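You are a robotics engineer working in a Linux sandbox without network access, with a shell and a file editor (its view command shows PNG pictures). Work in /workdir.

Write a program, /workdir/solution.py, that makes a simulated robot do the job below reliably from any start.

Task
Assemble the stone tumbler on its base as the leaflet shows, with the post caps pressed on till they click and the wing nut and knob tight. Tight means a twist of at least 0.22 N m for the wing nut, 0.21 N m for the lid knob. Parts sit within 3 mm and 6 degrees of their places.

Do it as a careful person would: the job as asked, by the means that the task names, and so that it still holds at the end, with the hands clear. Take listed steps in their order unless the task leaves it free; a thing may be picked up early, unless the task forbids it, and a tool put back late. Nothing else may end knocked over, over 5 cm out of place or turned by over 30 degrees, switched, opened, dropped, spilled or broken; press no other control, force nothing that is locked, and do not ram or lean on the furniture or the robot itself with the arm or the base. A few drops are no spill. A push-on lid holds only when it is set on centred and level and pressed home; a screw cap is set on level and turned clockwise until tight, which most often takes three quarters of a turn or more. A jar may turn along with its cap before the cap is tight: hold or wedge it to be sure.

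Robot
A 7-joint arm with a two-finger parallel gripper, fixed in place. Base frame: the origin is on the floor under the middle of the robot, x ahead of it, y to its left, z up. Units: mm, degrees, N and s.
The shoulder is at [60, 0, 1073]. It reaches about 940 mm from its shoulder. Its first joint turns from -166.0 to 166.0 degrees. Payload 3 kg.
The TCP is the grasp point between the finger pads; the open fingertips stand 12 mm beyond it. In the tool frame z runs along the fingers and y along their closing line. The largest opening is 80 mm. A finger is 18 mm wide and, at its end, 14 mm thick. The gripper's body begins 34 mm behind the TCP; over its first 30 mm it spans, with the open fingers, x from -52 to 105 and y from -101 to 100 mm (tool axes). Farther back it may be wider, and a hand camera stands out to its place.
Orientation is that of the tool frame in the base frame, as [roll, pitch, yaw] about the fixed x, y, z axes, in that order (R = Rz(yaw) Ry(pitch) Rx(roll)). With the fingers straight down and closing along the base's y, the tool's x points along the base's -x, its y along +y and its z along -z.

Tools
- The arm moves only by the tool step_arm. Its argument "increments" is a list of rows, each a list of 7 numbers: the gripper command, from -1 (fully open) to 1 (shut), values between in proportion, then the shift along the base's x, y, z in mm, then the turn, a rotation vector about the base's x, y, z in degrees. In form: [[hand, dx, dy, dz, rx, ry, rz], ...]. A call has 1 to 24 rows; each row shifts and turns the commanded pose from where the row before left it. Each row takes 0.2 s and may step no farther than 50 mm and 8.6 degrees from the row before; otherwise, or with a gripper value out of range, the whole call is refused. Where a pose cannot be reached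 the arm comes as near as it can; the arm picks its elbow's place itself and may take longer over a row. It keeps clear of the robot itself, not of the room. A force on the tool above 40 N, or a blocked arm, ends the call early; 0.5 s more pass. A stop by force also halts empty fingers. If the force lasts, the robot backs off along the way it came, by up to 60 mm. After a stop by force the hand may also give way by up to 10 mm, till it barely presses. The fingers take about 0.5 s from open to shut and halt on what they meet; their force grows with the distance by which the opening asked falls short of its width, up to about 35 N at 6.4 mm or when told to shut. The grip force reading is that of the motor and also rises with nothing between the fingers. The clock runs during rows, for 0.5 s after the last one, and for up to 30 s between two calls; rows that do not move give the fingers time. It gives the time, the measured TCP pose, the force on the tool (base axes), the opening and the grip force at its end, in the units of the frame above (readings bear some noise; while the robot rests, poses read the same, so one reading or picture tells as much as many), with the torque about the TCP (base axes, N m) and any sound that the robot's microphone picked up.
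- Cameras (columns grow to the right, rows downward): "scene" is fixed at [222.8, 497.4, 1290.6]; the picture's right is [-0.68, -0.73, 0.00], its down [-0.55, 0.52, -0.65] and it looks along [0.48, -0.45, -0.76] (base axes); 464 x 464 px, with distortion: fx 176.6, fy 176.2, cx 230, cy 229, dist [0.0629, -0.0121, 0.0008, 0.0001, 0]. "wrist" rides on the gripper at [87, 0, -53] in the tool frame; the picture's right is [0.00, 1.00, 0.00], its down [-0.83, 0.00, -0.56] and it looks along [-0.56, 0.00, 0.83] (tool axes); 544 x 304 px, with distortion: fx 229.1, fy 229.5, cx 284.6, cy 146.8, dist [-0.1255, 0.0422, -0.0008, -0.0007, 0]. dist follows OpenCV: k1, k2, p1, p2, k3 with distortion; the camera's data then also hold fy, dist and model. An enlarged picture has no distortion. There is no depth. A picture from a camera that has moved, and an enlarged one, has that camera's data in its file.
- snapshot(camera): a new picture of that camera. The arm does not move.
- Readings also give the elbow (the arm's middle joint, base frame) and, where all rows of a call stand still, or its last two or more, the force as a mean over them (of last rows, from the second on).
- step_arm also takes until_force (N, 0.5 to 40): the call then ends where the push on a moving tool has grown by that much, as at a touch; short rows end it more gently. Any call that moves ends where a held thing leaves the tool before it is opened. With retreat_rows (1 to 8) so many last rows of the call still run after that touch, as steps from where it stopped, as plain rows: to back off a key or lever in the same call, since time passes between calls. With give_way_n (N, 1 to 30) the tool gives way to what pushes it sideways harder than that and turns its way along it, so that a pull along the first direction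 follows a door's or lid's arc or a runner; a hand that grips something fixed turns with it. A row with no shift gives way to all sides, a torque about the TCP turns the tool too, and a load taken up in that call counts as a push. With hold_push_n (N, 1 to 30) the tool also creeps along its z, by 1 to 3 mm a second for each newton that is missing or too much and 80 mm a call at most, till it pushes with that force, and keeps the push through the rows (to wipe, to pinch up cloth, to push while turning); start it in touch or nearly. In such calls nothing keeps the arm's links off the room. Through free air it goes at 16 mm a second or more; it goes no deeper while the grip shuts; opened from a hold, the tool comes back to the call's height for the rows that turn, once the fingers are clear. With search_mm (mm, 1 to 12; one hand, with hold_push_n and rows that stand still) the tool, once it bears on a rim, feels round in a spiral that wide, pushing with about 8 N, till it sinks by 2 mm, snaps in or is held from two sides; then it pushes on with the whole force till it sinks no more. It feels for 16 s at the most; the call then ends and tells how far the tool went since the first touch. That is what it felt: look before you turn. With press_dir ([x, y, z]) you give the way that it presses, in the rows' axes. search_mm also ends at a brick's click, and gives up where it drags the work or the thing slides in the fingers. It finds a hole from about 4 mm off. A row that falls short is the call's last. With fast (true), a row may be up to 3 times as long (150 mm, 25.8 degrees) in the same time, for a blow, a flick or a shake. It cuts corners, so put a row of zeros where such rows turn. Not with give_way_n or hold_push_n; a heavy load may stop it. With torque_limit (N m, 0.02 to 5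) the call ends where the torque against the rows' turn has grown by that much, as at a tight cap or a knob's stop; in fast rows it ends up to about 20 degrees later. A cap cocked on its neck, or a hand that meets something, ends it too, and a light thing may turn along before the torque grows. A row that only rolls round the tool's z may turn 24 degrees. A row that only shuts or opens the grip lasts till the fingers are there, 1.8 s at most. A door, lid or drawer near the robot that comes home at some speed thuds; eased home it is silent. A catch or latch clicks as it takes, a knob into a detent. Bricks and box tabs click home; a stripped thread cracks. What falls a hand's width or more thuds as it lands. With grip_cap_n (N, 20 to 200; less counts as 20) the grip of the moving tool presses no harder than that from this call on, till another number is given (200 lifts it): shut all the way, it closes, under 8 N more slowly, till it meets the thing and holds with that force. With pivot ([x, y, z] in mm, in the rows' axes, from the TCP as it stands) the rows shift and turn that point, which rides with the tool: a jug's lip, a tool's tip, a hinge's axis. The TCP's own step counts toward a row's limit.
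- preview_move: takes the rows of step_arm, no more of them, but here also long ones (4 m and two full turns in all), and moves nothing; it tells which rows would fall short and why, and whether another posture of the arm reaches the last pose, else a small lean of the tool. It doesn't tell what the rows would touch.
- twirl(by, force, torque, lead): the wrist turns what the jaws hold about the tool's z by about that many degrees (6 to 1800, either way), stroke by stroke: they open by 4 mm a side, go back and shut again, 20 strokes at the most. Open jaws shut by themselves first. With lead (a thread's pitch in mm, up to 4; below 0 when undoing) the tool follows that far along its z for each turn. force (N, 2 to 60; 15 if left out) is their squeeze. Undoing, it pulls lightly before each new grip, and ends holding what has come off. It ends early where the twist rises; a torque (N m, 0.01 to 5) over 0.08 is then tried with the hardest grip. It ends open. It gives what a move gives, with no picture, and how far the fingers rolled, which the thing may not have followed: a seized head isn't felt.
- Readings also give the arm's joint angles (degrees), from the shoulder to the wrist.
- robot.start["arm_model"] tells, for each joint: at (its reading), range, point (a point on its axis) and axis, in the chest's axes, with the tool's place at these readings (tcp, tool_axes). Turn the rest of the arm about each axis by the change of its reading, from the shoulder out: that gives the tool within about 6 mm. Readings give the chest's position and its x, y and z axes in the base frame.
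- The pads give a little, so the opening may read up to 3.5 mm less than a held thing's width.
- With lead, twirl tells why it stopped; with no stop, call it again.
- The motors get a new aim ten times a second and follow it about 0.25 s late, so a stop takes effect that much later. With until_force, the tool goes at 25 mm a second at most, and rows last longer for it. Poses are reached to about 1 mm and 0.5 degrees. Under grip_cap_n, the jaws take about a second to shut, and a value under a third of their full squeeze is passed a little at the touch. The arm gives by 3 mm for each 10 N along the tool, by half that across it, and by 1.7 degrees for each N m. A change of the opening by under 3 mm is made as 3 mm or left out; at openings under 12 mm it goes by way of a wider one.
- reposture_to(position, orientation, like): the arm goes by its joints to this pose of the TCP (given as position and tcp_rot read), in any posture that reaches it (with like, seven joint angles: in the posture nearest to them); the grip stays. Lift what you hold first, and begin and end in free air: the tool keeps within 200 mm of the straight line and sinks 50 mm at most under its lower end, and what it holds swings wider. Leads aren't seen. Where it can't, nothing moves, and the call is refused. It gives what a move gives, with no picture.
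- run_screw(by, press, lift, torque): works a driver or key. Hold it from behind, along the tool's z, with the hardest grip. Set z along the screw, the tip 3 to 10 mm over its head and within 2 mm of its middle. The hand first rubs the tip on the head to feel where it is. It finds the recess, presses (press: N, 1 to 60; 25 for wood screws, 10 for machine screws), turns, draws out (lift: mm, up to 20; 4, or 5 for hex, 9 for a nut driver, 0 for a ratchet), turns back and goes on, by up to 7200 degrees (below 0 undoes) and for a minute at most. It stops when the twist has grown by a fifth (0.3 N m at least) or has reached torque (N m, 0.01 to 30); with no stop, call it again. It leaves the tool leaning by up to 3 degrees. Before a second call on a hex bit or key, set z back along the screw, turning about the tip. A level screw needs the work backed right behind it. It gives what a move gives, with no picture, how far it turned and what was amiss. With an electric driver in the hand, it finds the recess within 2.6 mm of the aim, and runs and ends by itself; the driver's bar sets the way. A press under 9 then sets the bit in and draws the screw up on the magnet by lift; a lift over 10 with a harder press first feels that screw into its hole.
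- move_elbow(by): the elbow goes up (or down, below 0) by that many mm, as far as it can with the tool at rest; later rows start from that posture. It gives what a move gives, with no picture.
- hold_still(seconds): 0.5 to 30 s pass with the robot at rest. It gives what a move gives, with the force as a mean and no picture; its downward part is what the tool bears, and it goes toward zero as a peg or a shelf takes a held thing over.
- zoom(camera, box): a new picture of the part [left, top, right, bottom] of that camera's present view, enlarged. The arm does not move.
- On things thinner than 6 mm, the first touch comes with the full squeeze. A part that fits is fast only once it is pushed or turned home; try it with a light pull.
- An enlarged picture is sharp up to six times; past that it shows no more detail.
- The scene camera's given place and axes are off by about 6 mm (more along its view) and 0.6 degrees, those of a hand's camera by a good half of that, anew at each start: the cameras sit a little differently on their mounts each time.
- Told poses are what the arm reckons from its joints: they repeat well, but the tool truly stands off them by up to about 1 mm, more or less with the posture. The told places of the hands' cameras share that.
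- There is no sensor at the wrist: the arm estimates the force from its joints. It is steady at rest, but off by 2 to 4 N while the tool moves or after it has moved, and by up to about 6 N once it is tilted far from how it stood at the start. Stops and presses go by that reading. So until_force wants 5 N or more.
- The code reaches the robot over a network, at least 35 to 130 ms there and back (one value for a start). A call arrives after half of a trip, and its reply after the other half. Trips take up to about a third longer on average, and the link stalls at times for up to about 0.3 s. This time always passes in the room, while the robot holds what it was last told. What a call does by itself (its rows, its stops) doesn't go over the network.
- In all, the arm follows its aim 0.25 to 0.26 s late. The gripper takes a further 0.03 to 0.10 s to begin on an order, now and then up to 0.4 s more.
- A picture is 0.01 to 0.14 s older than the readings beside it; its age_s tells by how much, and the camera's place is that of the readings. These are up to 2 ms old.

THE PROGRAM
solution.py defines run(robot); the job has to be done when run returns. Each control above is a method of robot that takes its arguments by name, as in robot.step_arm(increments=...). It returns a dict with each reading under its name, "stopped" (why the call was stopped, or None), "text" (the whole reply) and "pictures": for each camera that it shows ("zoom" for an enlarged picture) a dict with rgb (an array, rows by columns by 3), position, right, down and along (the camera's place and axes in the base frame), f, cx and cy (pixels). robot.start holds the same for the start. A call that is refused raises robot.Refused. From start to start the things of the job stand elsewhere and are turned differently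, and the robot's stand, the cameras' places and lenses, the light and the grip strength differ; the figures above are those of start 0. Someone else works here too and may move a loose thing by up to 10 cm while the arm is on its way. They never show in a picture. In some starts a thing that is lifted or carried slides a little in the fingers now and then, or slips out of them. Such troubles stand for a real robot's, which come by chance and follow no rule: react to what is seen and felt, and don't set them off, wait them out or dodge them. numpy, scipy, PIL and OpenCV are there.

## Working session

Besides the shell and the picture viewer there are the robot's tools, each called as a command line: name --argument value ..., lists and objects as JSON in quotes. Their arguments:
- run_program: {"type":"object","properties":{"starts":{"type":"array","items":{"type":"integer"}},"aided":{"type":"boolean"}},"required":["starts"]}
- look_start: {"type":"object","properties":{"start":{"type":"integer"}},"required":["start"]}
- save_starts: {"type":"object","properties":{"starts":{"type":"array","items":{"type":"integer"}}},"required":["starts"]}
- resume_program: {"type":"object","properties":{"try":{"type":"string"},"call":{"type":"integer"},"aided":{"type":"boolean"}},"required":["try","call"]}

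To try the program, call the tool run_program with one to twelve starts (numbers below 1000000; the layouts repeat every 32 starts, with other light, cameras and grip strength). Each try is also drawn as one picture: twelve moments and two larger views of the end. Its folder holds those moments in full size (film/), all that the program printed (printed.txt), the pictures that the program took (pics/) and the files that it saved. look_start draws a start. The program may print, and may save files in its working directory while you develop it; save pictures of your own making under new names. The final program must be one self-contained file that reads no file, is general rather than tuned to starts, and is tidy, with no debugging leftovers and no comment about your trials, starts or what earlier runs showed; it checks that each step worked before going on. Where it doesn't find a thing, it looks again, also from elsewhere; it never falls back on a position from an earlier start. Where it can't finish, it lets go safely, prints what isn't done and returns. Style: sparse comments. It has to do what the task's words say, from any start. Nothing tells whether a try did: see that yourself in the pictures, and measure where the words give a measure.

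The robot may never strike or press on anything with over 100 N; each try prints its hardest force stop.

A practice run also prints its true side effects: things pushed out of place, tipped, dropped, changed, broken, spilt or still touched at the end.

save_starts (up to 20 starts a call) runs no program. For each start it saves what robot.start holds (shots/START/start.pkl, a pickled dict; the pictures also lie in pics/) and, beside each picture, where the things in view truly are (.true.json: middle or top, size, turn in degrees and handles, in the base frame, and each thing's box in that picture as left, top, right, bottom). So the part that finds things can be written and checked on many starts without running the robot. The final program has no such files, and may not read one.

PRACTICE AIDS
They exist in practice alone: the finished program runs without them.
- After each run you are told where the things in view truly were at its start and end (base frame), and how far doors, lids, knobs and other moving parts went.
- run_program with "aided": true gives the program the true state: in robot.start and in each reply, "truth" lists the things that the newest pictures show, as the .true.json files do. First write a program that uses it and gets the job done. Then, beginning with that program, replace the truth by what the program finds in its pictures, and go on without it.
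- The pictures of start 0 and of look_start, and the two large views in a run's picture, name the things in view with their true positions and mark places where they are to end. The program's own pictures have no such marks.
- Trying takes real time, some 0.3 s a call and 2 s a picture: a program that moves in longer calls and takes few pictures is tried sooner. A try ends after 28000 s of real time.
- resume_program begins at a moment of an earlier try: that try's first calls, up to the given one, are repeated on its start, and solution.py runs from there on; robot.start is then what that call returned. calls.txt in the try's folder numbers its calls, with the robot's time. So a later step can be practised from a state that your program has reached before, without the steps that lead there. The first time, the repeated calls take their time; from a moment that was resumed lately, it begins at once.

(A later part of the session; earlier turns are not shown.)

View /workdir/v.png

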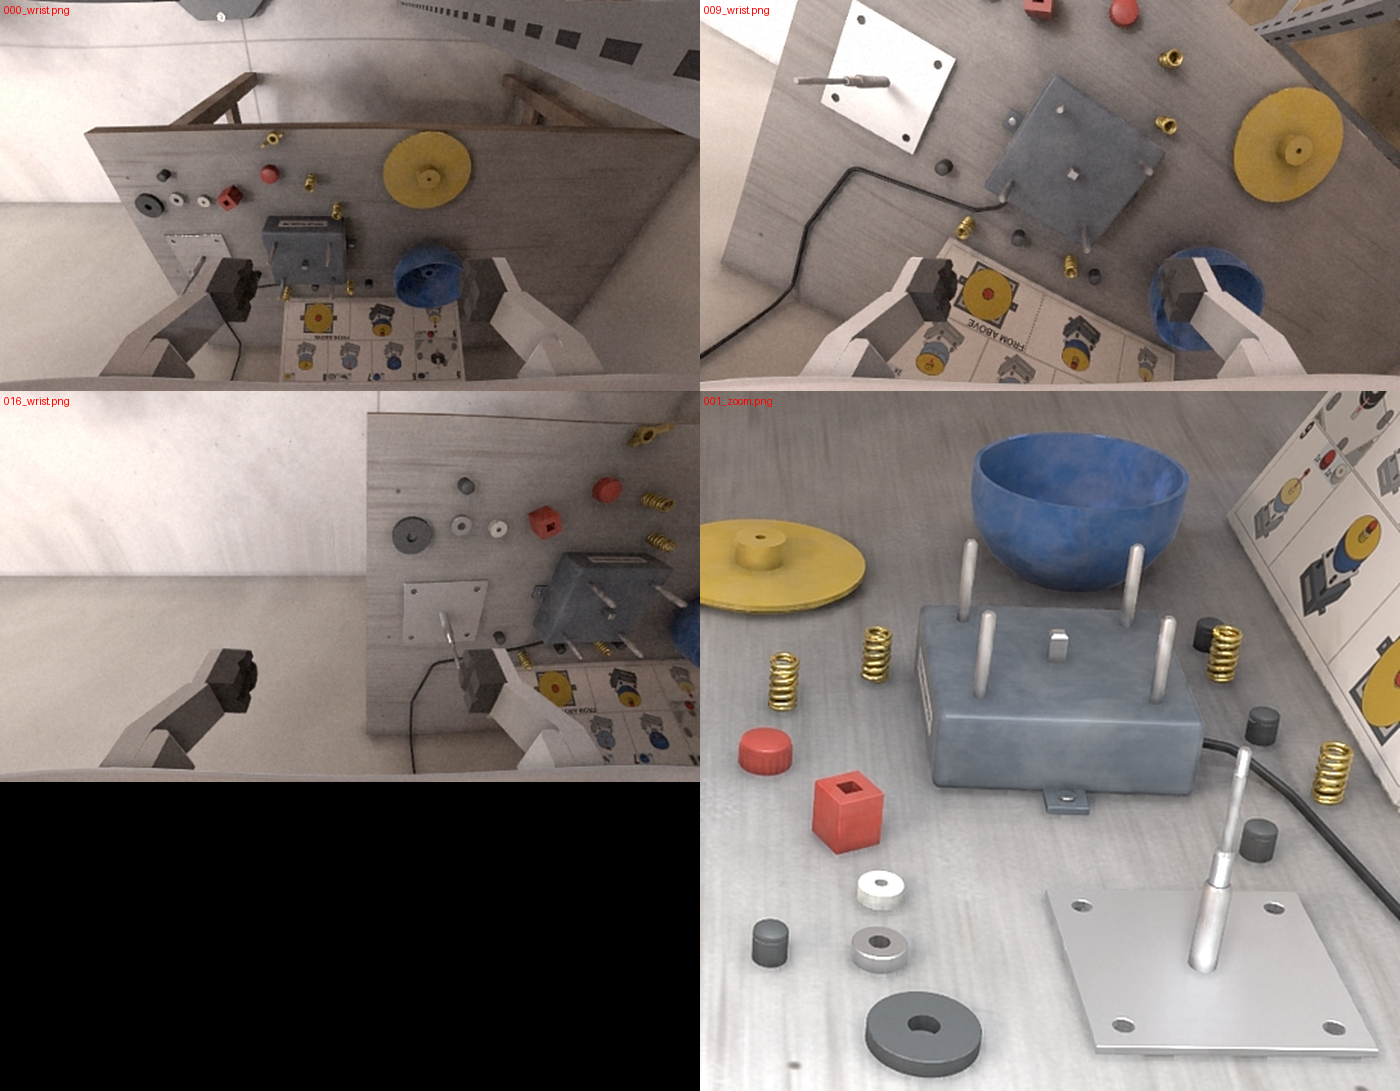

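```bash
cd /workdir; ls; ls runs | tail -5; wc -l p*.py final.py; cat solution.py; cat exp.py
```

```text
__pycache__
bak1
bases.py
build.sh
collect.py
core.py
data
dbg.py
dev.py
devrun.py
ed.py
exp.py
final.py
ik.py
lay.py
load.py
m1.py
m2.py
m3.py
m4.py
m5.py
m6.py
meas.py
mont.py
ov.py
p1_geom.py
p2_vision.py
p3_arm.py
p4_find.py
p5_plan.py
p6_job.py
pics
rep.py
res.py
runs
shots
solution.py
start0
t1.py
t10.py
t11.py
t12.py
t13.py
t14.py
t15.py
t2.py
t20.py
t21.py
t22.py
t23.py
t24.py
t25.py
t26.py
t3.py
t30.py
t31.py
t32.py
t33.py
t34.py
t4.py
t5.py
t6.py
t7.py
t8.py
t9.py
v.png
v1.png
056_start39
056_start43
056_start47
056_start65
056_start70
   300 p1_geom.py
   184 p2_vision.py
   176 p3_arm.py
   180 p4_find.py
   395 p5_plan.py
   653 p6_job.py
  1857 final.py
  3745 total
import sys; sys.path.insert(0,'/workdir')
from exp import run
import core, devrun
from core import *
from devrun import log
def main(robot):
    job=Job(robot); log('base',untwist(job.find_base()),job.arm.reply['t'],job.arm.angles)
def run(robot): devrun.run(robot,main)
```

```bash
cd /workdir; cat p6_job.py
```

```text
# ---------------------------------------------------------------- the job

STATIONS = [(90, v, 180) for v in (270, 90, -90, -270)] + [(-120, v, 0) for v in (-270, -90, 90, 250)]
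TABLE_MIDDLE, TABLE_REACH = frame(-15, 65), (235, 435)
ROD_TIP = Shape([Lathe([(0, 0), (2.8, 0), (2.8, 15), (2.95, 15), (2.95, 28.8), (1.95, 30), (0, 30)], at=(0, 0, -30))])
NUT_GRIP = hand_pose((-3, 0, 5.5), 0, -27) @ frame(z=-12)
NUT_SEAT, KNOB_SEAT = 149.0, 206.0
PRISED, KNOB_TORQUE = 1.2, 0.35


def facing(base):
    """The base's pose, turned by quarters such that its x points across the table, away from the robot."""
    usual = azimuth(base[:3, 3]) - 22
    return frame(*base[:3, 3], usual + wrap(heading(base[:2, 0]) - usual, 90))


class Load(NamedTuple):
    """A part in the fingers: its pose in the tool's frame, the opening that lets it go, and how it looked at first."""
    part: Part
    pose: np.ndarray
    opening: float
    seen: np.ndarray


class Job:
    def __init__(self, robot):
        self.robot, self.arm = robot, Arm(robot)
        self.bench = self.load = None
        self.mirages = []

    # ------------------------------------------------------------ getting about

    def clearance(self, *tools):
        """The height from which the hand and its load pass over everything."""
        points = hand_points(80).T
        if self.load:
            points = np.vstack([points, apply(self.load.pose, self.load.part.shape.skin(6))])
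        ceiling = self.bench.ceiling(self.bench.parts(self.load and self.load.part))
        return ceiling + 18 - min((points @ tool[2, :3]).min() for tool in tools)

    def hub(self):
        az = azimuth(self.bench.base[:3, 3]) - 10
        return hand_pose(apply(frame(*SHOULDER[:2], 0, az), (500, 0, TABLE + 320)), az + 45)

    def route(self, goal):
        """Up, across above everything, and down."""
        arm = self.arm
        z = self.clearance(arm.pose, goal)
        up, over = (raised(pose, max(z - pose[2, 3], 0)) for pose in (arm.pose, goal))
        middle = arm.line(up, over, 10)
        middle = middle[len(middle) // 2]
        routes = [[up, over], [up, frame(*(self.hub() - middle)[:2, 3]) @ middle, over]]
        paths = [sum((arm.line(a, b)[:-1] for a, b in zip(r, r[1:])), [up]) for r in routes]
        strains = [self.bench.strain(np.array(path)) for path in paths]
        costs = [len(r) + 2 * np.isinf(s).sum() + s.clip(0, 6).max() / 2 for s, r in zip(strains, routes)]
        return [*routes[np.argmin(costs)], goal]

    def travel(self, goal, opening=None, down=0.0):
        """Goes to the goal, in a posture that also allows going `down` from there."""
        arm = self.arm
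        if abs(arm.angles[2]) > 105:
            self.unwind()
        route, ahead, room = self.route(goal), [raised(goal, -down)], self.bench.room()
        if opening:
            if route[0][2, 3] > arm.point[2]:
                arm.go(route[0], rest=0)
            arm.grip = 1 - opening / 40
        for rest in (len(route) - 1, 1):
            if self.posture_cost(arm.angles, arm.path(*route, *ahead), room) > 1:
                arm.go(*route[:-rest])
                route = route[-rest:]
                self.swing_elbow(arm.path(*route, *ahead), room)
        arm.go(*route)

    def posture_cost(self, angles, poses, room):
        """Above 1 if, along these poses, the arm would pass close to something, near a joint's limit or get twisted."""
        track, balls, aside = self.arm.linkage.foresee(angles, poses)
        spare = np.abs(track[:, None] - self.arm.linkage.limits).min()
        return ((max(30 - room(balls), 0) / 12) ** 2 + (max(7 - spare, 0) / 4) ** 2
                + max(aside / 65, aside / -140) ** 2 + (np.abs(track[:, 2]).max() / 80) ** 4)

    def swing_elbow(self, poses, room):
        """Puts the elbow where it suits these poses best, in steps that leave the hand nearly at rest."""
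        arm, swings = self.arm, [[]]
        for way in (8, -8):
            steps = [arm.angles]
            for _ in range(16):
                steps.append(arm.linkage.step(steps[-1], arm.pose, way))
            swings += [steps[4:n:4] + [steps[n]] for n in range(2, 17, 2)]
        swing = min(swings, key=lambda s: self.posture_cost(s[-1] if s else arm.angles, poses, room) + 0.15 * len(s))
        position, orientation = arm.reply['position'], arm.reply['tcp_rot']
        before = self.posture_cost(arm.angles, poses, room)  #DBG
        with suppress(self.robot.Refused):
            for angles in swing:
                arm.use('reposture_to', position=position, orientation=orientation, like=angles.tolist())
        log('  swing', len(swing), before, self.posture_cost(arm.angles, poses, room), np.round(swing[-1:]), np.round(arm.angles))  #DBG

    def unwind(self):
        """Turns a shoulder that has flipped over the right way round again."""
        hub = self.hub()
        az = float(azimuth(hub[:3, 3]))
        self.arm.move(*self.route(hub))
        log('  swing unwind', self.arm.angles)  #DBG
        with suppress(self.robot.Refused):
            self.arm.use('reposture_to', position=hub[:3, 3].tolist(), orientation=[180, 0, float(wrap(az + 225))],
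                         like=[az, 0, 0, 130, 0, 50, -45])

    # ------------------------------------------------------------ looking about

    def guess_base(self, picture):
        """Where the scene camera may be showing the base, the likeliest place first."""
        scene, guesses = View(picture), []
        for pose, _ in likely_places('base', [scene], frame(450, 100, TABLE), (450, 700), 3):
            region = scene.box(apply(pose, np.vstack([circle(150, 0), circle(130, 100)])))
            view = View(self.robot.zoom(camera='scene', box=region)['pictures']['zoom'])
            pose, match = best_match(SHAPES['base'], around(pose, 45, 3, span(9, 3)), [view], step=3)
            log('guess', untwist(pose), _, match)  #DBG
            guesses.append((match, facing(pose)))
        return [pose for match, pose in sorted(guesses, key=lambda guess: -guess[0]) if match > 0.27]

    def leave_rack(self, table_yaw):
        """The rack stands to the left, short of the table; a shift ahead and to the right clears it from either side."""
        arm = self.arm
        poses = [frame(*apply(frame(yaw=table_yaw - 45), (way, 0, 0))) @ arm.pose for way in range(20, 141, 20)]
        poses = [pose for pose in poses if 290 < np.linalg.norm(pose[:2, 3] - SHOULDER[:2]) < 600]
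        if poses and azimuth(arm.point) > table_yaw + 20:
            arm.go(poses[-1], step=25, rest=0)

    def swing(self, az):
        """Turns about the shoulder with the hand drawn in."""
        arm = self.arm
        reach = min(np.linalg.norm(arm.point[:2] - SHOULDER[:2]), 350)
        start, yaw = azimuth(arm.point), yaw_of(arm.pose)
        arm.go(*[hand_pose(apply(frame(*SHOULDER[:2], 0, start + s * (az - start)), (reach, 0, TABLE + 310)),
                           yaw + s * wrap(az - yaw)) for s in np.linspace(0, 1, 6)], rest=4)

    def find_base(self):
        arm, shape = self.arm, SHAPES['base']
        guesses = self.guess_base(self.robot.start['pictures']['scene'])
        self.leave_rack(heading(guesses[0][:2, 0]) if guesses else 0)
        for az in (0, -30, 15, 40, None):
            for pose in guesses:
                toward = azimuth(pose[:3, 3])
                self.swing(toward)
                arm.go(hand_pose(pose[:3, 3] + (0, 0, 280), toward, 15), rest=4)
                view = arm.snapshot()
                pose, match = best_match(shape, around(pose, 45, 3, span(9, 3)), [view], step=3)
                log('wrist', untwist(pose), match)  #DBG
                if match > 0.2:
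                    return facing(Fit(shape, pose, [view], (5, 5, 0, 0, 0, 3), reach=3).pose)
            if az is not None:
                self.swing(az)
                guesses = self.guess_base(self.robot.snapshot(camera='scene')['pictures']['scene'])
                guesses += [pose for pose, _ in likely_places('base', [arm.snapshot()], frame(*SHOULDER[:2], TABLE, az)
                                                              @ frame(600), (250, 350), 1)]
        raise Trouble('the base is nowhere to be seen')

    def measure_base(self):
        """Finds the base, and with it how the hand camera really sits."""
        arm, base, views = self.arm, self.find_base(), []
        for yaw, z, tilt in ((0, 280, 15), (-90, 175, 0), (0, 175, 0), (90, 175, 0), (180, 175, 0), (180, 280, 15)):
            arm.go(hand_pose(base[:3, 3] + (0, 0, z), azimuth(base[:3, 3]) + yaw, tilt), rest=4)
            views.append(arm.zoom(apply(base, square(85, 0) + square(85, 50) + square(60, 108))))
        fingers = []
        for gap in (30, 55):
            arm.open_to(gap)
            pads = box((-12, 12), (-gap / 2 - 20, gap / 2 + 20), (-10, 14))
            fingers.append(arm.zoom(apply(arm.pose, pads.corners)))
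        arm.open_to(80)
        mount, offset, base = calibrate(views, base, fingers)
        arm.adjust(mount, offset)
        self.bench = Bench(base)

    def look_at(self, spot, yaw, tilt):
        """Aims the hand camera at the spot, as well as the arm's reach allows."""
        tool = hand_pose((0, 0, 0), azimuth(spot) + yaw, tilt)
        camera = self.arm.camera(tool)
        tool[:3, 3] = spot - 330 * camera[:3, 2] - camera[:3, 3]
        out, farthest = tool[:2, 3] - SHOULDER[:2], 735 - 55 * np.cos(np.radians(yaw)) if tilt else 740
        tool[:2, 3] = SHOULDER[:2] + unit(out) * np.clip(np.linalg.norm(out), 340, farthest)
        tool[2, 3] = max(tool[2, 3], self.clearance(tool))
        tools = np.array([frame(*SHOULDER, -2 * k) @ frame(*-SHOULDER) @ tool for k in range(15)])
        self.travel(tools[(self.bench.strain(tools) + 0.1 * np.arange(15)).argmin()], 80)

    def survey(self, shift):
        """Pictures of the table round the base, from above."""
        base, views = self.bench.base, []
        for u, v, turn in STATIONS:
            spot = apply(base, (u + shift[0], v + shift[1], 0))
            self.look_at(spot, turn + np.clip(wrap(heading(base[:2, 0]) - azimuth(spot)), -60, 15), 25)
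            views.append(self.arm.snapshot())
        return views

    def sightings(self, kind, count, views, known):
        """Ratings and parts for the places where this kind seems to be; it is searched for if some have gone."""
        bench = self.bench

        def sighting(form, place):
            pose, score, colour = identify(form, place, views, bench.solids(bench.fitted))
            doubts = sum(kind == other and apart(pose, mirage) < 6 for other, mirage in self.mirages)
            return score * colour ** 0.5 * 0.7 ** doubts, Part(form, pose)

        seen = [sighting(old.form, old.pose) for old in known if old.kind == kind]
        if sum(rating > 0.45 for rating, _ in seen) < count:
            seen += [sighting(form, place) for form in (forms(kind) if known else [kind])
                     for place, _ in likely_places(form, views, bench.base @ TABLE_MIDDLE, TABLE_REACH, count + 6)]
        return seen

    def inspect(self, part):
        """Looks at a part from three sides to see how it lies; None if it isn't there."""
        views, blockers = [], self.bench.solids(self.bench.fitted)
        far = np.linalg.norm(part.pose[:2, 3] - SHOULDER[:2]) > 580
        for yaw, tilt in ((180 * far, 25), (90, 0), (-90, 0)):
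            self.look_at(apply(part.pose, (0, 0, 10)), yaw, tilt)
            views.append(self.arm.zoom(part.bounds(part.pose, 18)))
        matches = [(*attitude(form, part.pose, views, blockers), form) for form in forms(part.kind)]
        pose, score, form = max(matches, key=lambda match: match[1] * (1.12 if 'upturned' in match[2] else 1))
        log('inspect', untwist(pose)[[0, 1, 5]], *[f'{m[2]} {m[1]:.2f}' for m in matches])  #DBG
        for view in views: keep('inspect', form, pose, view, blockers)  #DBG
        return Part(form, pose) if score > 0.36 else None

    def take_stock(self, attempt):
        """Finds the parts that are still to be fitted."""
        bench, views, known, inspected = self.bench, [], self.bench.loose, []
        wanted = Counter(seat.kind for step in bench.steps for seat in step)
        bench.loose = known + [Part('platform', bench.base)] * ('platform' in wanted)

        def confirmed(part):
            for old in known:
                if old.form == part.form and apart(old.pose, part.pose) < 3:
                    return old
            if not known or forms(part.kind) == [part.kind]:
                return part
            for earlier, result in inspected:
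                if earlier.kind == part.kind and apart(earlier.pose, part.pose) < 12:
                    return result
            inspected.append((part, self.inspect(part)))
            return inspected[-1][1]

        def free(part):
            return (np.abs((inv(bench.base) @ part.pose)[:2, 3]).max() > 76 and
                    all(apart(part.pose, other.pose) > 0.6 * (part.size + other.size) for other in found))

        for k in (attempt, attempt + 1):
            views += self.survey(apply(frame(yaw=140 * k), (35 * bool(k), 0, 0)))
            seen, found = [s for kind, count in wanted.items() for s in self.sightings(kind, count, views, known)], []
            for rating, part in sorted(seen, key=lambda sighting: -sighting[0]):
                if rating > 0.27 and sum(other.kind == part.kind for other in found) < wanted[part.kind] and free(part):
                    if (part := confirmed(part)) and free(part):
                        found.append(part)
                        log('found', part.form, untwist(part.pose)[[0, 1, 5]], rating)  #DBG
            if len(found) == sum(wanted.values()):
                break
        bench.loose = found
        for old in known:
            missing = sum(part.kind == old.kind for part in found) < wanted[old.kind]
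            if missing and bench.steps and old.seat in bench.steps[0] and self.seen_seated(old, 0.15):
                bench.note(old)

    # ------------------------------------------------------------ taking a part

    def sideways(self, tool):
        """The yaw a quarter turn from the tool's, on the side with room in the last joint."""
        yaw = unwound(yaw_of(tool), tool[:3, 3])
        return yaw - np.copysign(90, yaw - azimuth(tool[:3, 3]) - np.mean(YAW_RANGE))

    def sight_loose(self, part, reach):
        view, blockers = self.arm.zoom(part.bounds(part.pose, 8 + reach)), self.bench.solids(self.bench.parts(part))
        pose = identify(part.form, part.pose, [view], blockers, reach, 1.0)[0]
        pose, score, _ = identify(part.form, pose, [view], blockers, 1.0, 0.5)
        freedom = (2, 2, 0, 0, 0, 3 * bool(LOOKS[part.form].period))
        fit = Fit(part.shape, pose, [view], freedom, blockers=blockers, reach=0.8)
        log('  sight', part.kind, untwist(inv(part.pose) @ fit.pose)[[0, 1, 5]], score, _, fit.quality)  #DBG
        keep('table', part.form, fit.pose, view, blockers)  #DBG
< truncated lines 277-360 >
...m)  #DBG
        return arm.point[2]

    def insert(self, tool, entry, lift):
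        """Lowers the load over a post or the rod, to its seat or to `lift` above that."""
        arm, seat = self.arm, tool[2, 3]
        slack = {'knob': 2.5, 'lid': 4}.get(self.load.part.kind, 7) if entry else 7
        arm.go(raised(tool, entry + 3), step=8)
        arm.settle(raised(tool, entry + 3), 0.3 if entry else 1.0)
        for force in (8, 12, 0, 12):
            if force:
                z = self.lower(seat + (lift or -3), force, (seat + entry - 2, seat + lift))
            elif entry and not lift:
                arm.follow([], 3, hold_push_n=10, search_mm=4, press_dir=[0, 0, -1])
                log('  search', arm.reply.get('the tool went since the first touch'))  #DBG
                arm.aim, z = arm.pose, arm.point[2]
            if z < seat + lift + slack:
                return
        raise Trouble(f'the {self.load.part.kind} does not go onto its place')

    def carry(self, seat):
        """Brings the load over its seat; returns its pose there and how far above that it can be let go."""
        arm, bench = self.arm, self.bench
        part, held, opening, _ = self.load
        turns = TURNS[fitting_turns(seat)]
        if seat.tilt is not None:
            tool = hand_pose((0, 0, 0), 0, seat.tilt)
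            lowest = min(apply(tool @ held, part.shape.skin(2.5))[:, 2].min(), apply(tool, FINGERTIPS)[:, 2].min() - 1)
            turns = turns @ raised(tool, -lowest) @ held
        cost, lifts = bench.rate_seat(seat, turns @ inv(held), opening, bench.parts(part))
        i = np.argmin(cost + np.abs(wrap(yaw_of(bench.target(seat) @ turns @ inv(held)) - yaw_of(arm.pose))) / 400)
        if np.isinf(cost[i]):
            raise Trouble(f'there is no room to set the {part.kind} down')
        target = bench.target(seat) @ turns[i]
        height = max(seat.guide - seat.z, 0) + 22
        self.travel(raised(target @ inv(held), height), down=height - lifts[i])
        return target, lifts[i] + 1.5 * (seat.tilt is not None)

    def put(self, seat):
        arm, bench, (part, _, opening, _) = self.arm, self.bench, self.load
        target, lift = self.carry(seat)
        seen = self.sight_load(12 if part.size > 40 else 7)
        held = self.load.pose if seen is None else seen @ inv(self.load.seen) @ self.load.pose
        slid = np.linalg.norm((held - self.load.pose)[:3, 3])
        log('  slid', slid)  #DBG
        if slid > (1.5 if part.size > 40 else 0.6):
            self.load = self.load._replace(pose=held, seen=seen)
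            if seat.guide and part.size < 40 and slid > 2.5:
                raise Trouble(f'the {part.kind} slid in the fingers')
            target, lift = self.carry(seat)
        part.pose, part.seat = target, seat if seat.guide else None
        if part.kind == 'cap':
            arm.heard = ''
        self.insert(target @ inv(self.load.pose), max(seat.guide - seat.z, 0), lift)
        log('  put', seat, 'lift', lift, 'at', untwist(inv(target) @ arm.pose @ self.load.pose), arm.force)  #DBG
        if part.seat and part.kind == 'cap':
            part.fast = self.press_home()
        if part.seat and part.kind == 'knob':
            self.twirl(part)
        arm.open_to(opening)
        self.load, part.barred = None, []
        part.moves += 1
        if part.seat:
            if not self.seen_seated(part, 0.3):
                raise Trouble(f'the {part.kind} is not on its place')
            bench.note(part)

    def seen_seated(self, part, needed):
        """Whether the part sits on its seat; it gets a second look, from the side, if the first leaves doubt.

        A ring may hang askew on a shoulder of the rod instead. The next part pushes it home, as its own height shows.
        """
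        arm, bench, seat = self.arm, self.bench, part.seat
        tool = hand_pose(apply(part.pose, (0, 0, max(seat.guide - seat.z, part.height) + 28)), yaw_of(arm.pose))
        if seat not in STEPS[0]:
            tool[2, 3] = max(self.clearance(tool), bench.base[2, 3] + ROD_TIP_HEIGHT + 30)
        points = apply(part.pose, np.vstack([circle(min(part.size, 70) + 8, z)
                                             for z in (-3, min(part.height, 45) + 8 + seat.snag)]))
        choices = [around(part.pose, 2, 1, span(30 * (part.kind == 'nut'), 6), span(2, 1))]
        if seat.snag:
            choices.append([pose @ twist(turn=(a, b, 0)) for a in span(18, 6) for b in span(18, 6)
                            for pose in around(part.pose, 2, 1, lifts=seat.snag + span(6, 2))])
        for yaw in (yaw_of(tool), self.sideways(tool)):
            self.travel(hand_pose(tool[:3, 3], yaw))
            view, blockers = arm.zoom(points), bench.solids(bench.parts(part))
            for poses in choices:
                pose, score = best_match(part.shape, poses, [view], blockers)
                log('  seated', untwist(inv(part.pose) @ pose), score)  #DBG
                keep('seat', part.kind, pose, view, blockers)  #DBG
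                if score > needed:
                    return True
        return False

    def measure_rod(self):
        arm, bench = self.arm, self.bench
        blockers = bench.solids([part for part in bench.fitted if part.kind != 'platform'])
        tip = bench.rod @ frame(z=ROD_TIP_HEIGHT)
        tool = hand_pose(apply(tip, (0, 0, 30)), yaw_of(arm.pose))
        poses, views = [], []
        for yaw in (yaw_of(tool), self.sideways(tool)):
            self.travel(hand_pose(tool[:3, 3], yaw), 30)
            view = arm.zoom(apply(tip, circle(7, 4).tolist() + circle(7, -24).tolist()))
            pose, score = best_match(ROD_TIP, around(tip, 3.6, 0.3), [view], blockers, 0.3)
            fit = Fit(ROD_TIP, pose, [view], (1, 1, 0, 0, 0, 0), blockers=blockers, reach=0.4)
            log('  rod', apply(inv(bench.base), fit.pose[:3, 3])[:2], score, fit.quality)  #DBG
            keep('rod', 'rod', fit.pose, view, blockers)  #DBG
            if score > 0.2:
                poses, views = poses + [fit.pose], views + [view]
        if poses:
            bench.rod = frame(*(crossing(poses, views) - bench.base)[:2, 3]) @ bench.base
            log('  rod at', apply(inv(bench.base), bench.rod[:3, 3])[:2])  #DBG

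    # ------------------------------------------------------------ making fast

    def press_home(self):
        """Presses down, harder and harder, till a cap clicks."""
        arm = self.arm
        calm = arm.force[2]
        while 'snap' not in arm.heard and arm.force[2] - calm < 28 and arm.aim[2, 3] > arm.point[2] - 22:
            if not arm.follow([raised(arm.aim, -2)], 1):
                break
            log('  press', arm.point[2], arm.force, arm.heard)  #DBG
        arm.move(raised(arm.aim, arm.point[2] - arm.aim[2, 3]), step=3, rest=0)
        return 'snap' in arm.heard

    def press_cap(self, cap):
        """Presses a cap home with the shut fingertips."""
        arm, home = self.arm, apply(cap.pose, (0, 0, cap.height + 12))
        tools = np.array([hand_pose(home, yaw) for yaw in YAWS])
        tool = tools[(self.bench.terrain(cap.pose, self.bench.parts(cap)).rate(raised(tools, 1), 0)[0]).argmin()]
        self.travel(raised(tool, 12), 0.1)
        arm.heard = ''
        arm.move(raised(tool, -1), step=1.5, until_force=7)
        cap.fast = self.press_home() or arm.point[2] < home[2] + 0.8
        if not cap.fast:
            raise Trouble('a cap does not click')

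    def sight_nut(self, nut):
        blockers = self.bench.solids(self.bench.parts(nut))
        view = self.arm.zoom(nut.bounds(nut.pose, 8))
        matches = [best_match(nut.shape, [nut.pose @ frame(0, y, z, turn + yaw) for y in span(1, 1) for z in span(2, 1)
                                          for yaw in span(30, 3)], [view], blockers) for turn in (0, -60, 60)]
        pose, score = max(matches, key=lambda match: match[1])
        log('  nut', pose[2, 3] - self.bench.base[2, 3], heading(pose[:2, 0]), *[m[1] for m in matches])  #DBG
        keep('nut', 'nut', pose, view, blockers)  #DBG
        if score < 0.2:
            raise Trouble('the wing nut cannot be made out on the rod')
        nut.pose = frame(*nut.pose[:2, 3], pose[2, 3], heading(pose[:2, 0]))

    def tighten_nut(self, nut):
        """Grips the nut between its wings, with the hand leaning past the rod, and turns it half a turn at a time.

        The hand gives way sideways, since a push on the rod would lever the caps off. The twist that the arm reckons
        is too rough to go by; but from about 0.45 N m on the wings prise the shut fingers apart.
        """
        arm, bench = self.arm, self.bench
        self.measure_rod()
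        nut.pose = frame(*(bench.rod - nut.pose)[:2, 3]) @ nut.pose
        centre, give = apply(bench.rod, (0, 0, NUT_SEAT)), np.zeros(2)
        end = azimuth(centre) - 5

        def wrench(yaw, dz=0.0):
            return frame(*centre + (*give, dz), yaw) @ NUT_GRIP

        def orbit(stop, dz=0.0):
            start = unwound(yaw_of(arm.aim), centre)
            return [wrench(yaw, dz) for yaw in np.linspace(start, stop, int(abs(stop - start) / 8.4) + 2)[1:]]

        for stroke in range(26):
            yaw = end + 27 + (heading(nut.pose[:2, 0]) - end - 27) % 180
            if not stroke:
                self.travel(wrench(yaw, 25), 28)
            elif not arm.follow(orbit(yaw, 25), 2):
                raise Trouble('the hand cannot get round the rod')
            self.sight_nut(nut)
            miss = wrap(heading(nut.pose[:2, 0]) - yaw, 180)
            if abs(miss) > 25 or yaw + miss > end + 214:
                continue
            yaw += miss - 8
            arm.go(wrench(yaw, 20), rest=0)
            if not (arm.move(wrench(yaw), step=4, until_force=8) or arm.move(wrench(yaw), step=2, until_force=8)):
                raise Trouble('something is in the way of the fingers at the wing nut')
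            calm = arm.force
            arm.open_to(0)
            if not 14 < arm.gap < 23:
                arm.open_to(28)
                raise Trouble('the fingers did not close on the wing nut')
            gaps, height = [arm.gap], nut.pose[2, 3] - centre[2]
            while yaw > end + 5 and len(gaps) < 30 and gaps[-1] < min(gaps) + PRISED:
                give[:] = 0.92 * give + 0.06 * (arm.force - calm)[:2]
                arm.follow(orbit(max(yaw - (25 if height > 1.2 else 12), end)), 2, until_force=9)
                gaps.append(arm.gap)
                yaw = unwound(yaw_of(arm.aim), centre)
                log('    turn', yaw, arm.reply['moment'][2] + np.cross(arm.point - centre, arm.force - calm)[2] / 1000, np.dot(arm.reply['moment'], -arm.pose[:3, 2]), arm.force - calm, arm.gap, arm.reply['gripper_force'], give, bool(arm.stopped))  #DBG
            arm.open_to(28)
            yaw += 12
            arm.go(wrench(yaw), wrench(yaw, 25), rest=0)
            nut.pose = frame(*nut.pose[:3, 3], yaw + 6)
            if gaps[-1] >= min(gaps) + PRISED:
                if height > 3:
                    raise Trouble('the wing nut binds above its seat')
                nut.fast = True
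                return
        raise Trouble('the wing nut does not get tight')

    def twirl(self, knob):
        arm = self.arm
        for _ in range(4):
            arm.use('twirl', by=1800, force=15, torque=KNOB_TORQUE, lead=1)
            log('  twirl', arm.reply['fingers rolled'], arm.point, arm.force)  #DBG
            if 'torque asked' in str(arm.stopped):
                knob.fast = True
                knob.pose[2, 3] = self.bench.base[2, 3] + KNOB_SEAT
                return

    def tighten_knob(self, knob):
        """Takes hold of the knob anew and turns it on."""
        tool = hand_pose(apply(knob.pose, (0, 0, 14)), azimuth(knob.pose[:3, 3]) + 45)
        self.travel(tool, 45)
        self.arm.settle(tool, 0.3)
        self.twirl(knob)
        self.arm.open_to(45)
        if not knob.fast:
            raise Trouble('the knob does not get tight')

    # ------------------------------------------------------------ the whole

    def let_go(self):
        """Frees the hand after a setback; what it still holds goes back onto the table."""
        arm = self.arm
        if 'blocked' in str(arm.stopped):
            arm.use('move_elbow', by=300)
        if self.load and arm.gap > 2.5:
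            for seat in list(self.bench.free_spots(self.load.part))[:4]:
                with suppress(Trouble):
                    if self.load and arm.gap > 2.5:
                        self.put(seat)
        if self.load:
            arm.open_to(self.load.opening)
            self.load = None
        arm.move(raised(arm.pose, max(self.clearance(arm.pose) - arm.point[2], 0)))

    def undone(self):
        steps, fitted = (self.bench.steps, self.bench.fitted) if self.bench else (STEPS, [])
        return ([f'make the {part.kind} fast' for part in fitted if not part.fast] +
                [f'fit the {seat.kind}' for step in steps for seat in step])

    def advance(self):
        """Does the next thing that is due."""
        if 'pop' in self.arm.heard and 'fit the bowl' in self.undone():
            self.arm.heard = ''
            for part in self.bench.fitted:
                part.fast = part.kind != 'cap'
        for part in self.bench.fitted:
            if not part.fast:
                return {'cap': self.press_cap, 'nut': self.tighten_nut, 'knob': self.tighten_knob}[part.kind](part)
        grasp = self.bench.next_grasp()
        log('GRASP', grasp.part.kind, grasp.cost, 'tilt', np.degrees(np.arccos(np.clip(-grasp.tool[2, 2], -1, 1))), grasp.seat, self.arm.reply['t'])  #DBG
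        if grasp.seat.guide > POST_TOP:
            self.measure_rod()
        self.take(grasp)
        self.put(grasp.seat)
        if grasp.seat.tilt is not None:
            self.bench.loose.remove(grasp.part)
            raise Trouble(f'the {grasp.part.kind} had fallen over')

    def assemble(self):
        """Works on until the job is done, or until eight setbacks in a row have brought it no further."""
        setbacks = Counter()
        while max(setbacks.values(), default=0) < 8:
            try:
                if not self.bench:
                    self.measure_base()
                if self.bench.steps:
                    self.take_stock(sum(setbacks.values()))
                while self.undone():
                    self.advance()
                return
            except (Trouble, self.robot.Refused) as trouble:
                print(f'Setback: {trouble}.')
                setbacks[tuple(self.undone())] += 1
                with suppress(Trouble, self.robot.Refused):
                    if self.bench:
                        self.let_go()


def run(robot):
    job = Job(robot)
    job.assemble()
    if job.bench:
        with suppress(Trouble):
            job.travel(job.hub())
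    undone = job.undone() + ['press a cap on again'] * ('pop' in job.arm.heard)
    print(f'Not done: {"; ".join(undone)}.' if undone else 'The tumbler is assembled.')
```

```bash
cd /workdir; sed -n 275,362p p6_job.py
```

```text
        log('  sight', part.kind, untwist(inv(part.pose) @ fit.pose)[[0, 1, 5]], score, _, fit.quality)  #DBG
        keep('table', part.form, fit.pose, view, blockers)  #DBG
        return fit.pose, view, score

    def approach(self, grasp):
        """Brings the hand over the part, measuring it from two sides on the way."""
        part = grasp.part
        height = 45 + 0.6 * part.size
        hover = raised(part.pose @ grasp.tool, height)
        yaw = self.sideways(hover)
        asides = [*(frame(*part.pose[:3, 3], share * wrap(yaw - yaw_of(hover))) @ frame(*-part.pose[:3, 3]) @ hover
                    for share in (1, 0.5, 0)), *(hand_pose(hover[:3, 3], yaw, tilt) for tilt in (0, 20, -15))]
        asides = np.array([raised(tool, max(self.clearance(tool, hover) - tool[2, 3], 0)) for tool in asides])
        self.travel(asides[(self.bench.strain(asides) + (0, 2, 6, 0.1, 0.3, 0.5)).argmin()], grasp.hold.opening)
        first = self.sight_loose(part, 6)
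        if first[2] > 0.3:
            part.pose = first[0]
        self.travel(raised(part.pose @ grasp.tool, height), down=height)
        pose, view, score = self.sight_loose(part, 4)
        if score < 0.3:
            self.mirages.append((part.kind, part.pose))
            raise Trouble(f'the {part.kind} is not where it was seen')
        agreed = first[2] > 0.3 and apart(first[0], pose) < 4
        part.pose = crossing([first[0], pose], [first[1], view]) if agreed else pose
        log('  crossing', untwist(inv(frame(yaw=yaw_of(hover))) @ frame(*(part.pose - pose)[:3, 3]))[:2])  #DBG

    def sight_load(self, slide):
        """Where the held part seems to be in the tool's frame, up to `slide` lower than before; None if unclear."""
        part, held = self.load.part, self.load.seen
        view = self.arm.zoom(part.bounds(self.arm.pose @ held, 8))
        pivot = frame(*view.tool[:3, 3], yaw_of(view.tool))

        def slid(z, swing=0):
            return pivot @ twist((0, 0, z), (0, swing, 0)) @ inv(pivot) @ view.tool @ held

        if part.size > 40:
            freedom = (0.5, 0.7, 2, 1.5, 2, 2)
            fits = [Fit(part.shape, slid(z, swing), [view], freedom, about=pivot, reach=2.0)
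                    for z in range(0, -slide - 1, -4) for swing in (0, -4, 4)[:slide + 1]]
            pose = max(fits, key=lambda fit: fit.quality + 0.04 * (fit is fits[0])).pose
        else:
            freedom = (0, 0.3, 2, 0, 0, 0)
            pose = best_match(part.shape, [slid(z) for z in np.arange(-slide - 2, 2.1, 0.5)], [view], step=0.7)[0]
        fit = Fit(part.shape, pose, [view], freedom, about=pivot, reach=0.6)
        score = max(best_match(part.shape, [p], [view], step=0.7)[1] for p in (pose, fit.pose))
        log('  held', untwist(inv(pivot) @ fit.pose @ inv(view.tool @ held) @ pivot), score, fit.quality)  #DBG
        keep('held', part.form, view.tool @ held, view, [])  #DBG
        return inv(view.tool) @ fit.pose if score > 0.28 else None

    def take(self, grasp):
        arm, part, hold = self.arm, grasp.part, grasp.hold
        part.barred.append(part.pose @ grasp.tool)
        self.approach(grasp)
        tool = part.pose @ grasp.tool
        arm.go(raised(tool, 28), rest=0)
        if not (arm.move(tool, step=4, until_force=7) or arm.move(tool, step=2, until_force=7)):
            raise Trouble(f'something is in the way of the fingers at the {part.kind}')
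        arm.settle(tool, 0.5)
        held = inv(arm.pose) @ part.pose
        held[1, 3] = inv(grasp.tool)[1, 3]
        arm.open_to(0)
        log('  gap', arm.gap, arm.force)  #DBG
        least = max(hold.width - (10 if part.kind == 'cushion' else 3.5), 2.5)
        if arm.stopped or not least < arm.gap < hold.width + 2.2:
            if arm.gap > 2.5:
                self.mirages += [(other.kind, other.pose) for other in self.bench.loose
                                 if {part.kind, other.kind} <= {'spacer', 'washer'} or other is part]
            arm.open_to(hold.opening)
            raise Trouble(f'the fingers did not close on the {part.kind}')
        part.barred.pop()
        self.load = Load(part, held, hold.opening, held)
        if (seen := self.sight_load(0)) is not None:
            self.load = self.load._replace(seen=seen)

    # ------------------------------------------------------------ setting it down

    def lower(self, z, force, slow=()):
        """Goes straight down to z, slowly near the `slow` heights; returns the height that it got to."""
        arm, heights = self.arm, [self.arm.aim[2, 3]]
        while heights[-1] > z:
            heights.append(max(heights[-1] - (1.5 if any(abs(heights[-1] - h) < 8 for h in slow) else 4), z))
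        calm = arm.force  #DBG
        arm.follow([raised(arm.aim, h - heights[0]) for h in heights[1:]], 2, until_force=force)
        if arm.gap < 2.5:
            raise Trouble(f'the {self.load.part.kind} slipped out of the fingers')
        if arm.stopped: log('  touch', arm.point[2] - z, arm.force - calm)  #DBG
        return arm.point[2]
```

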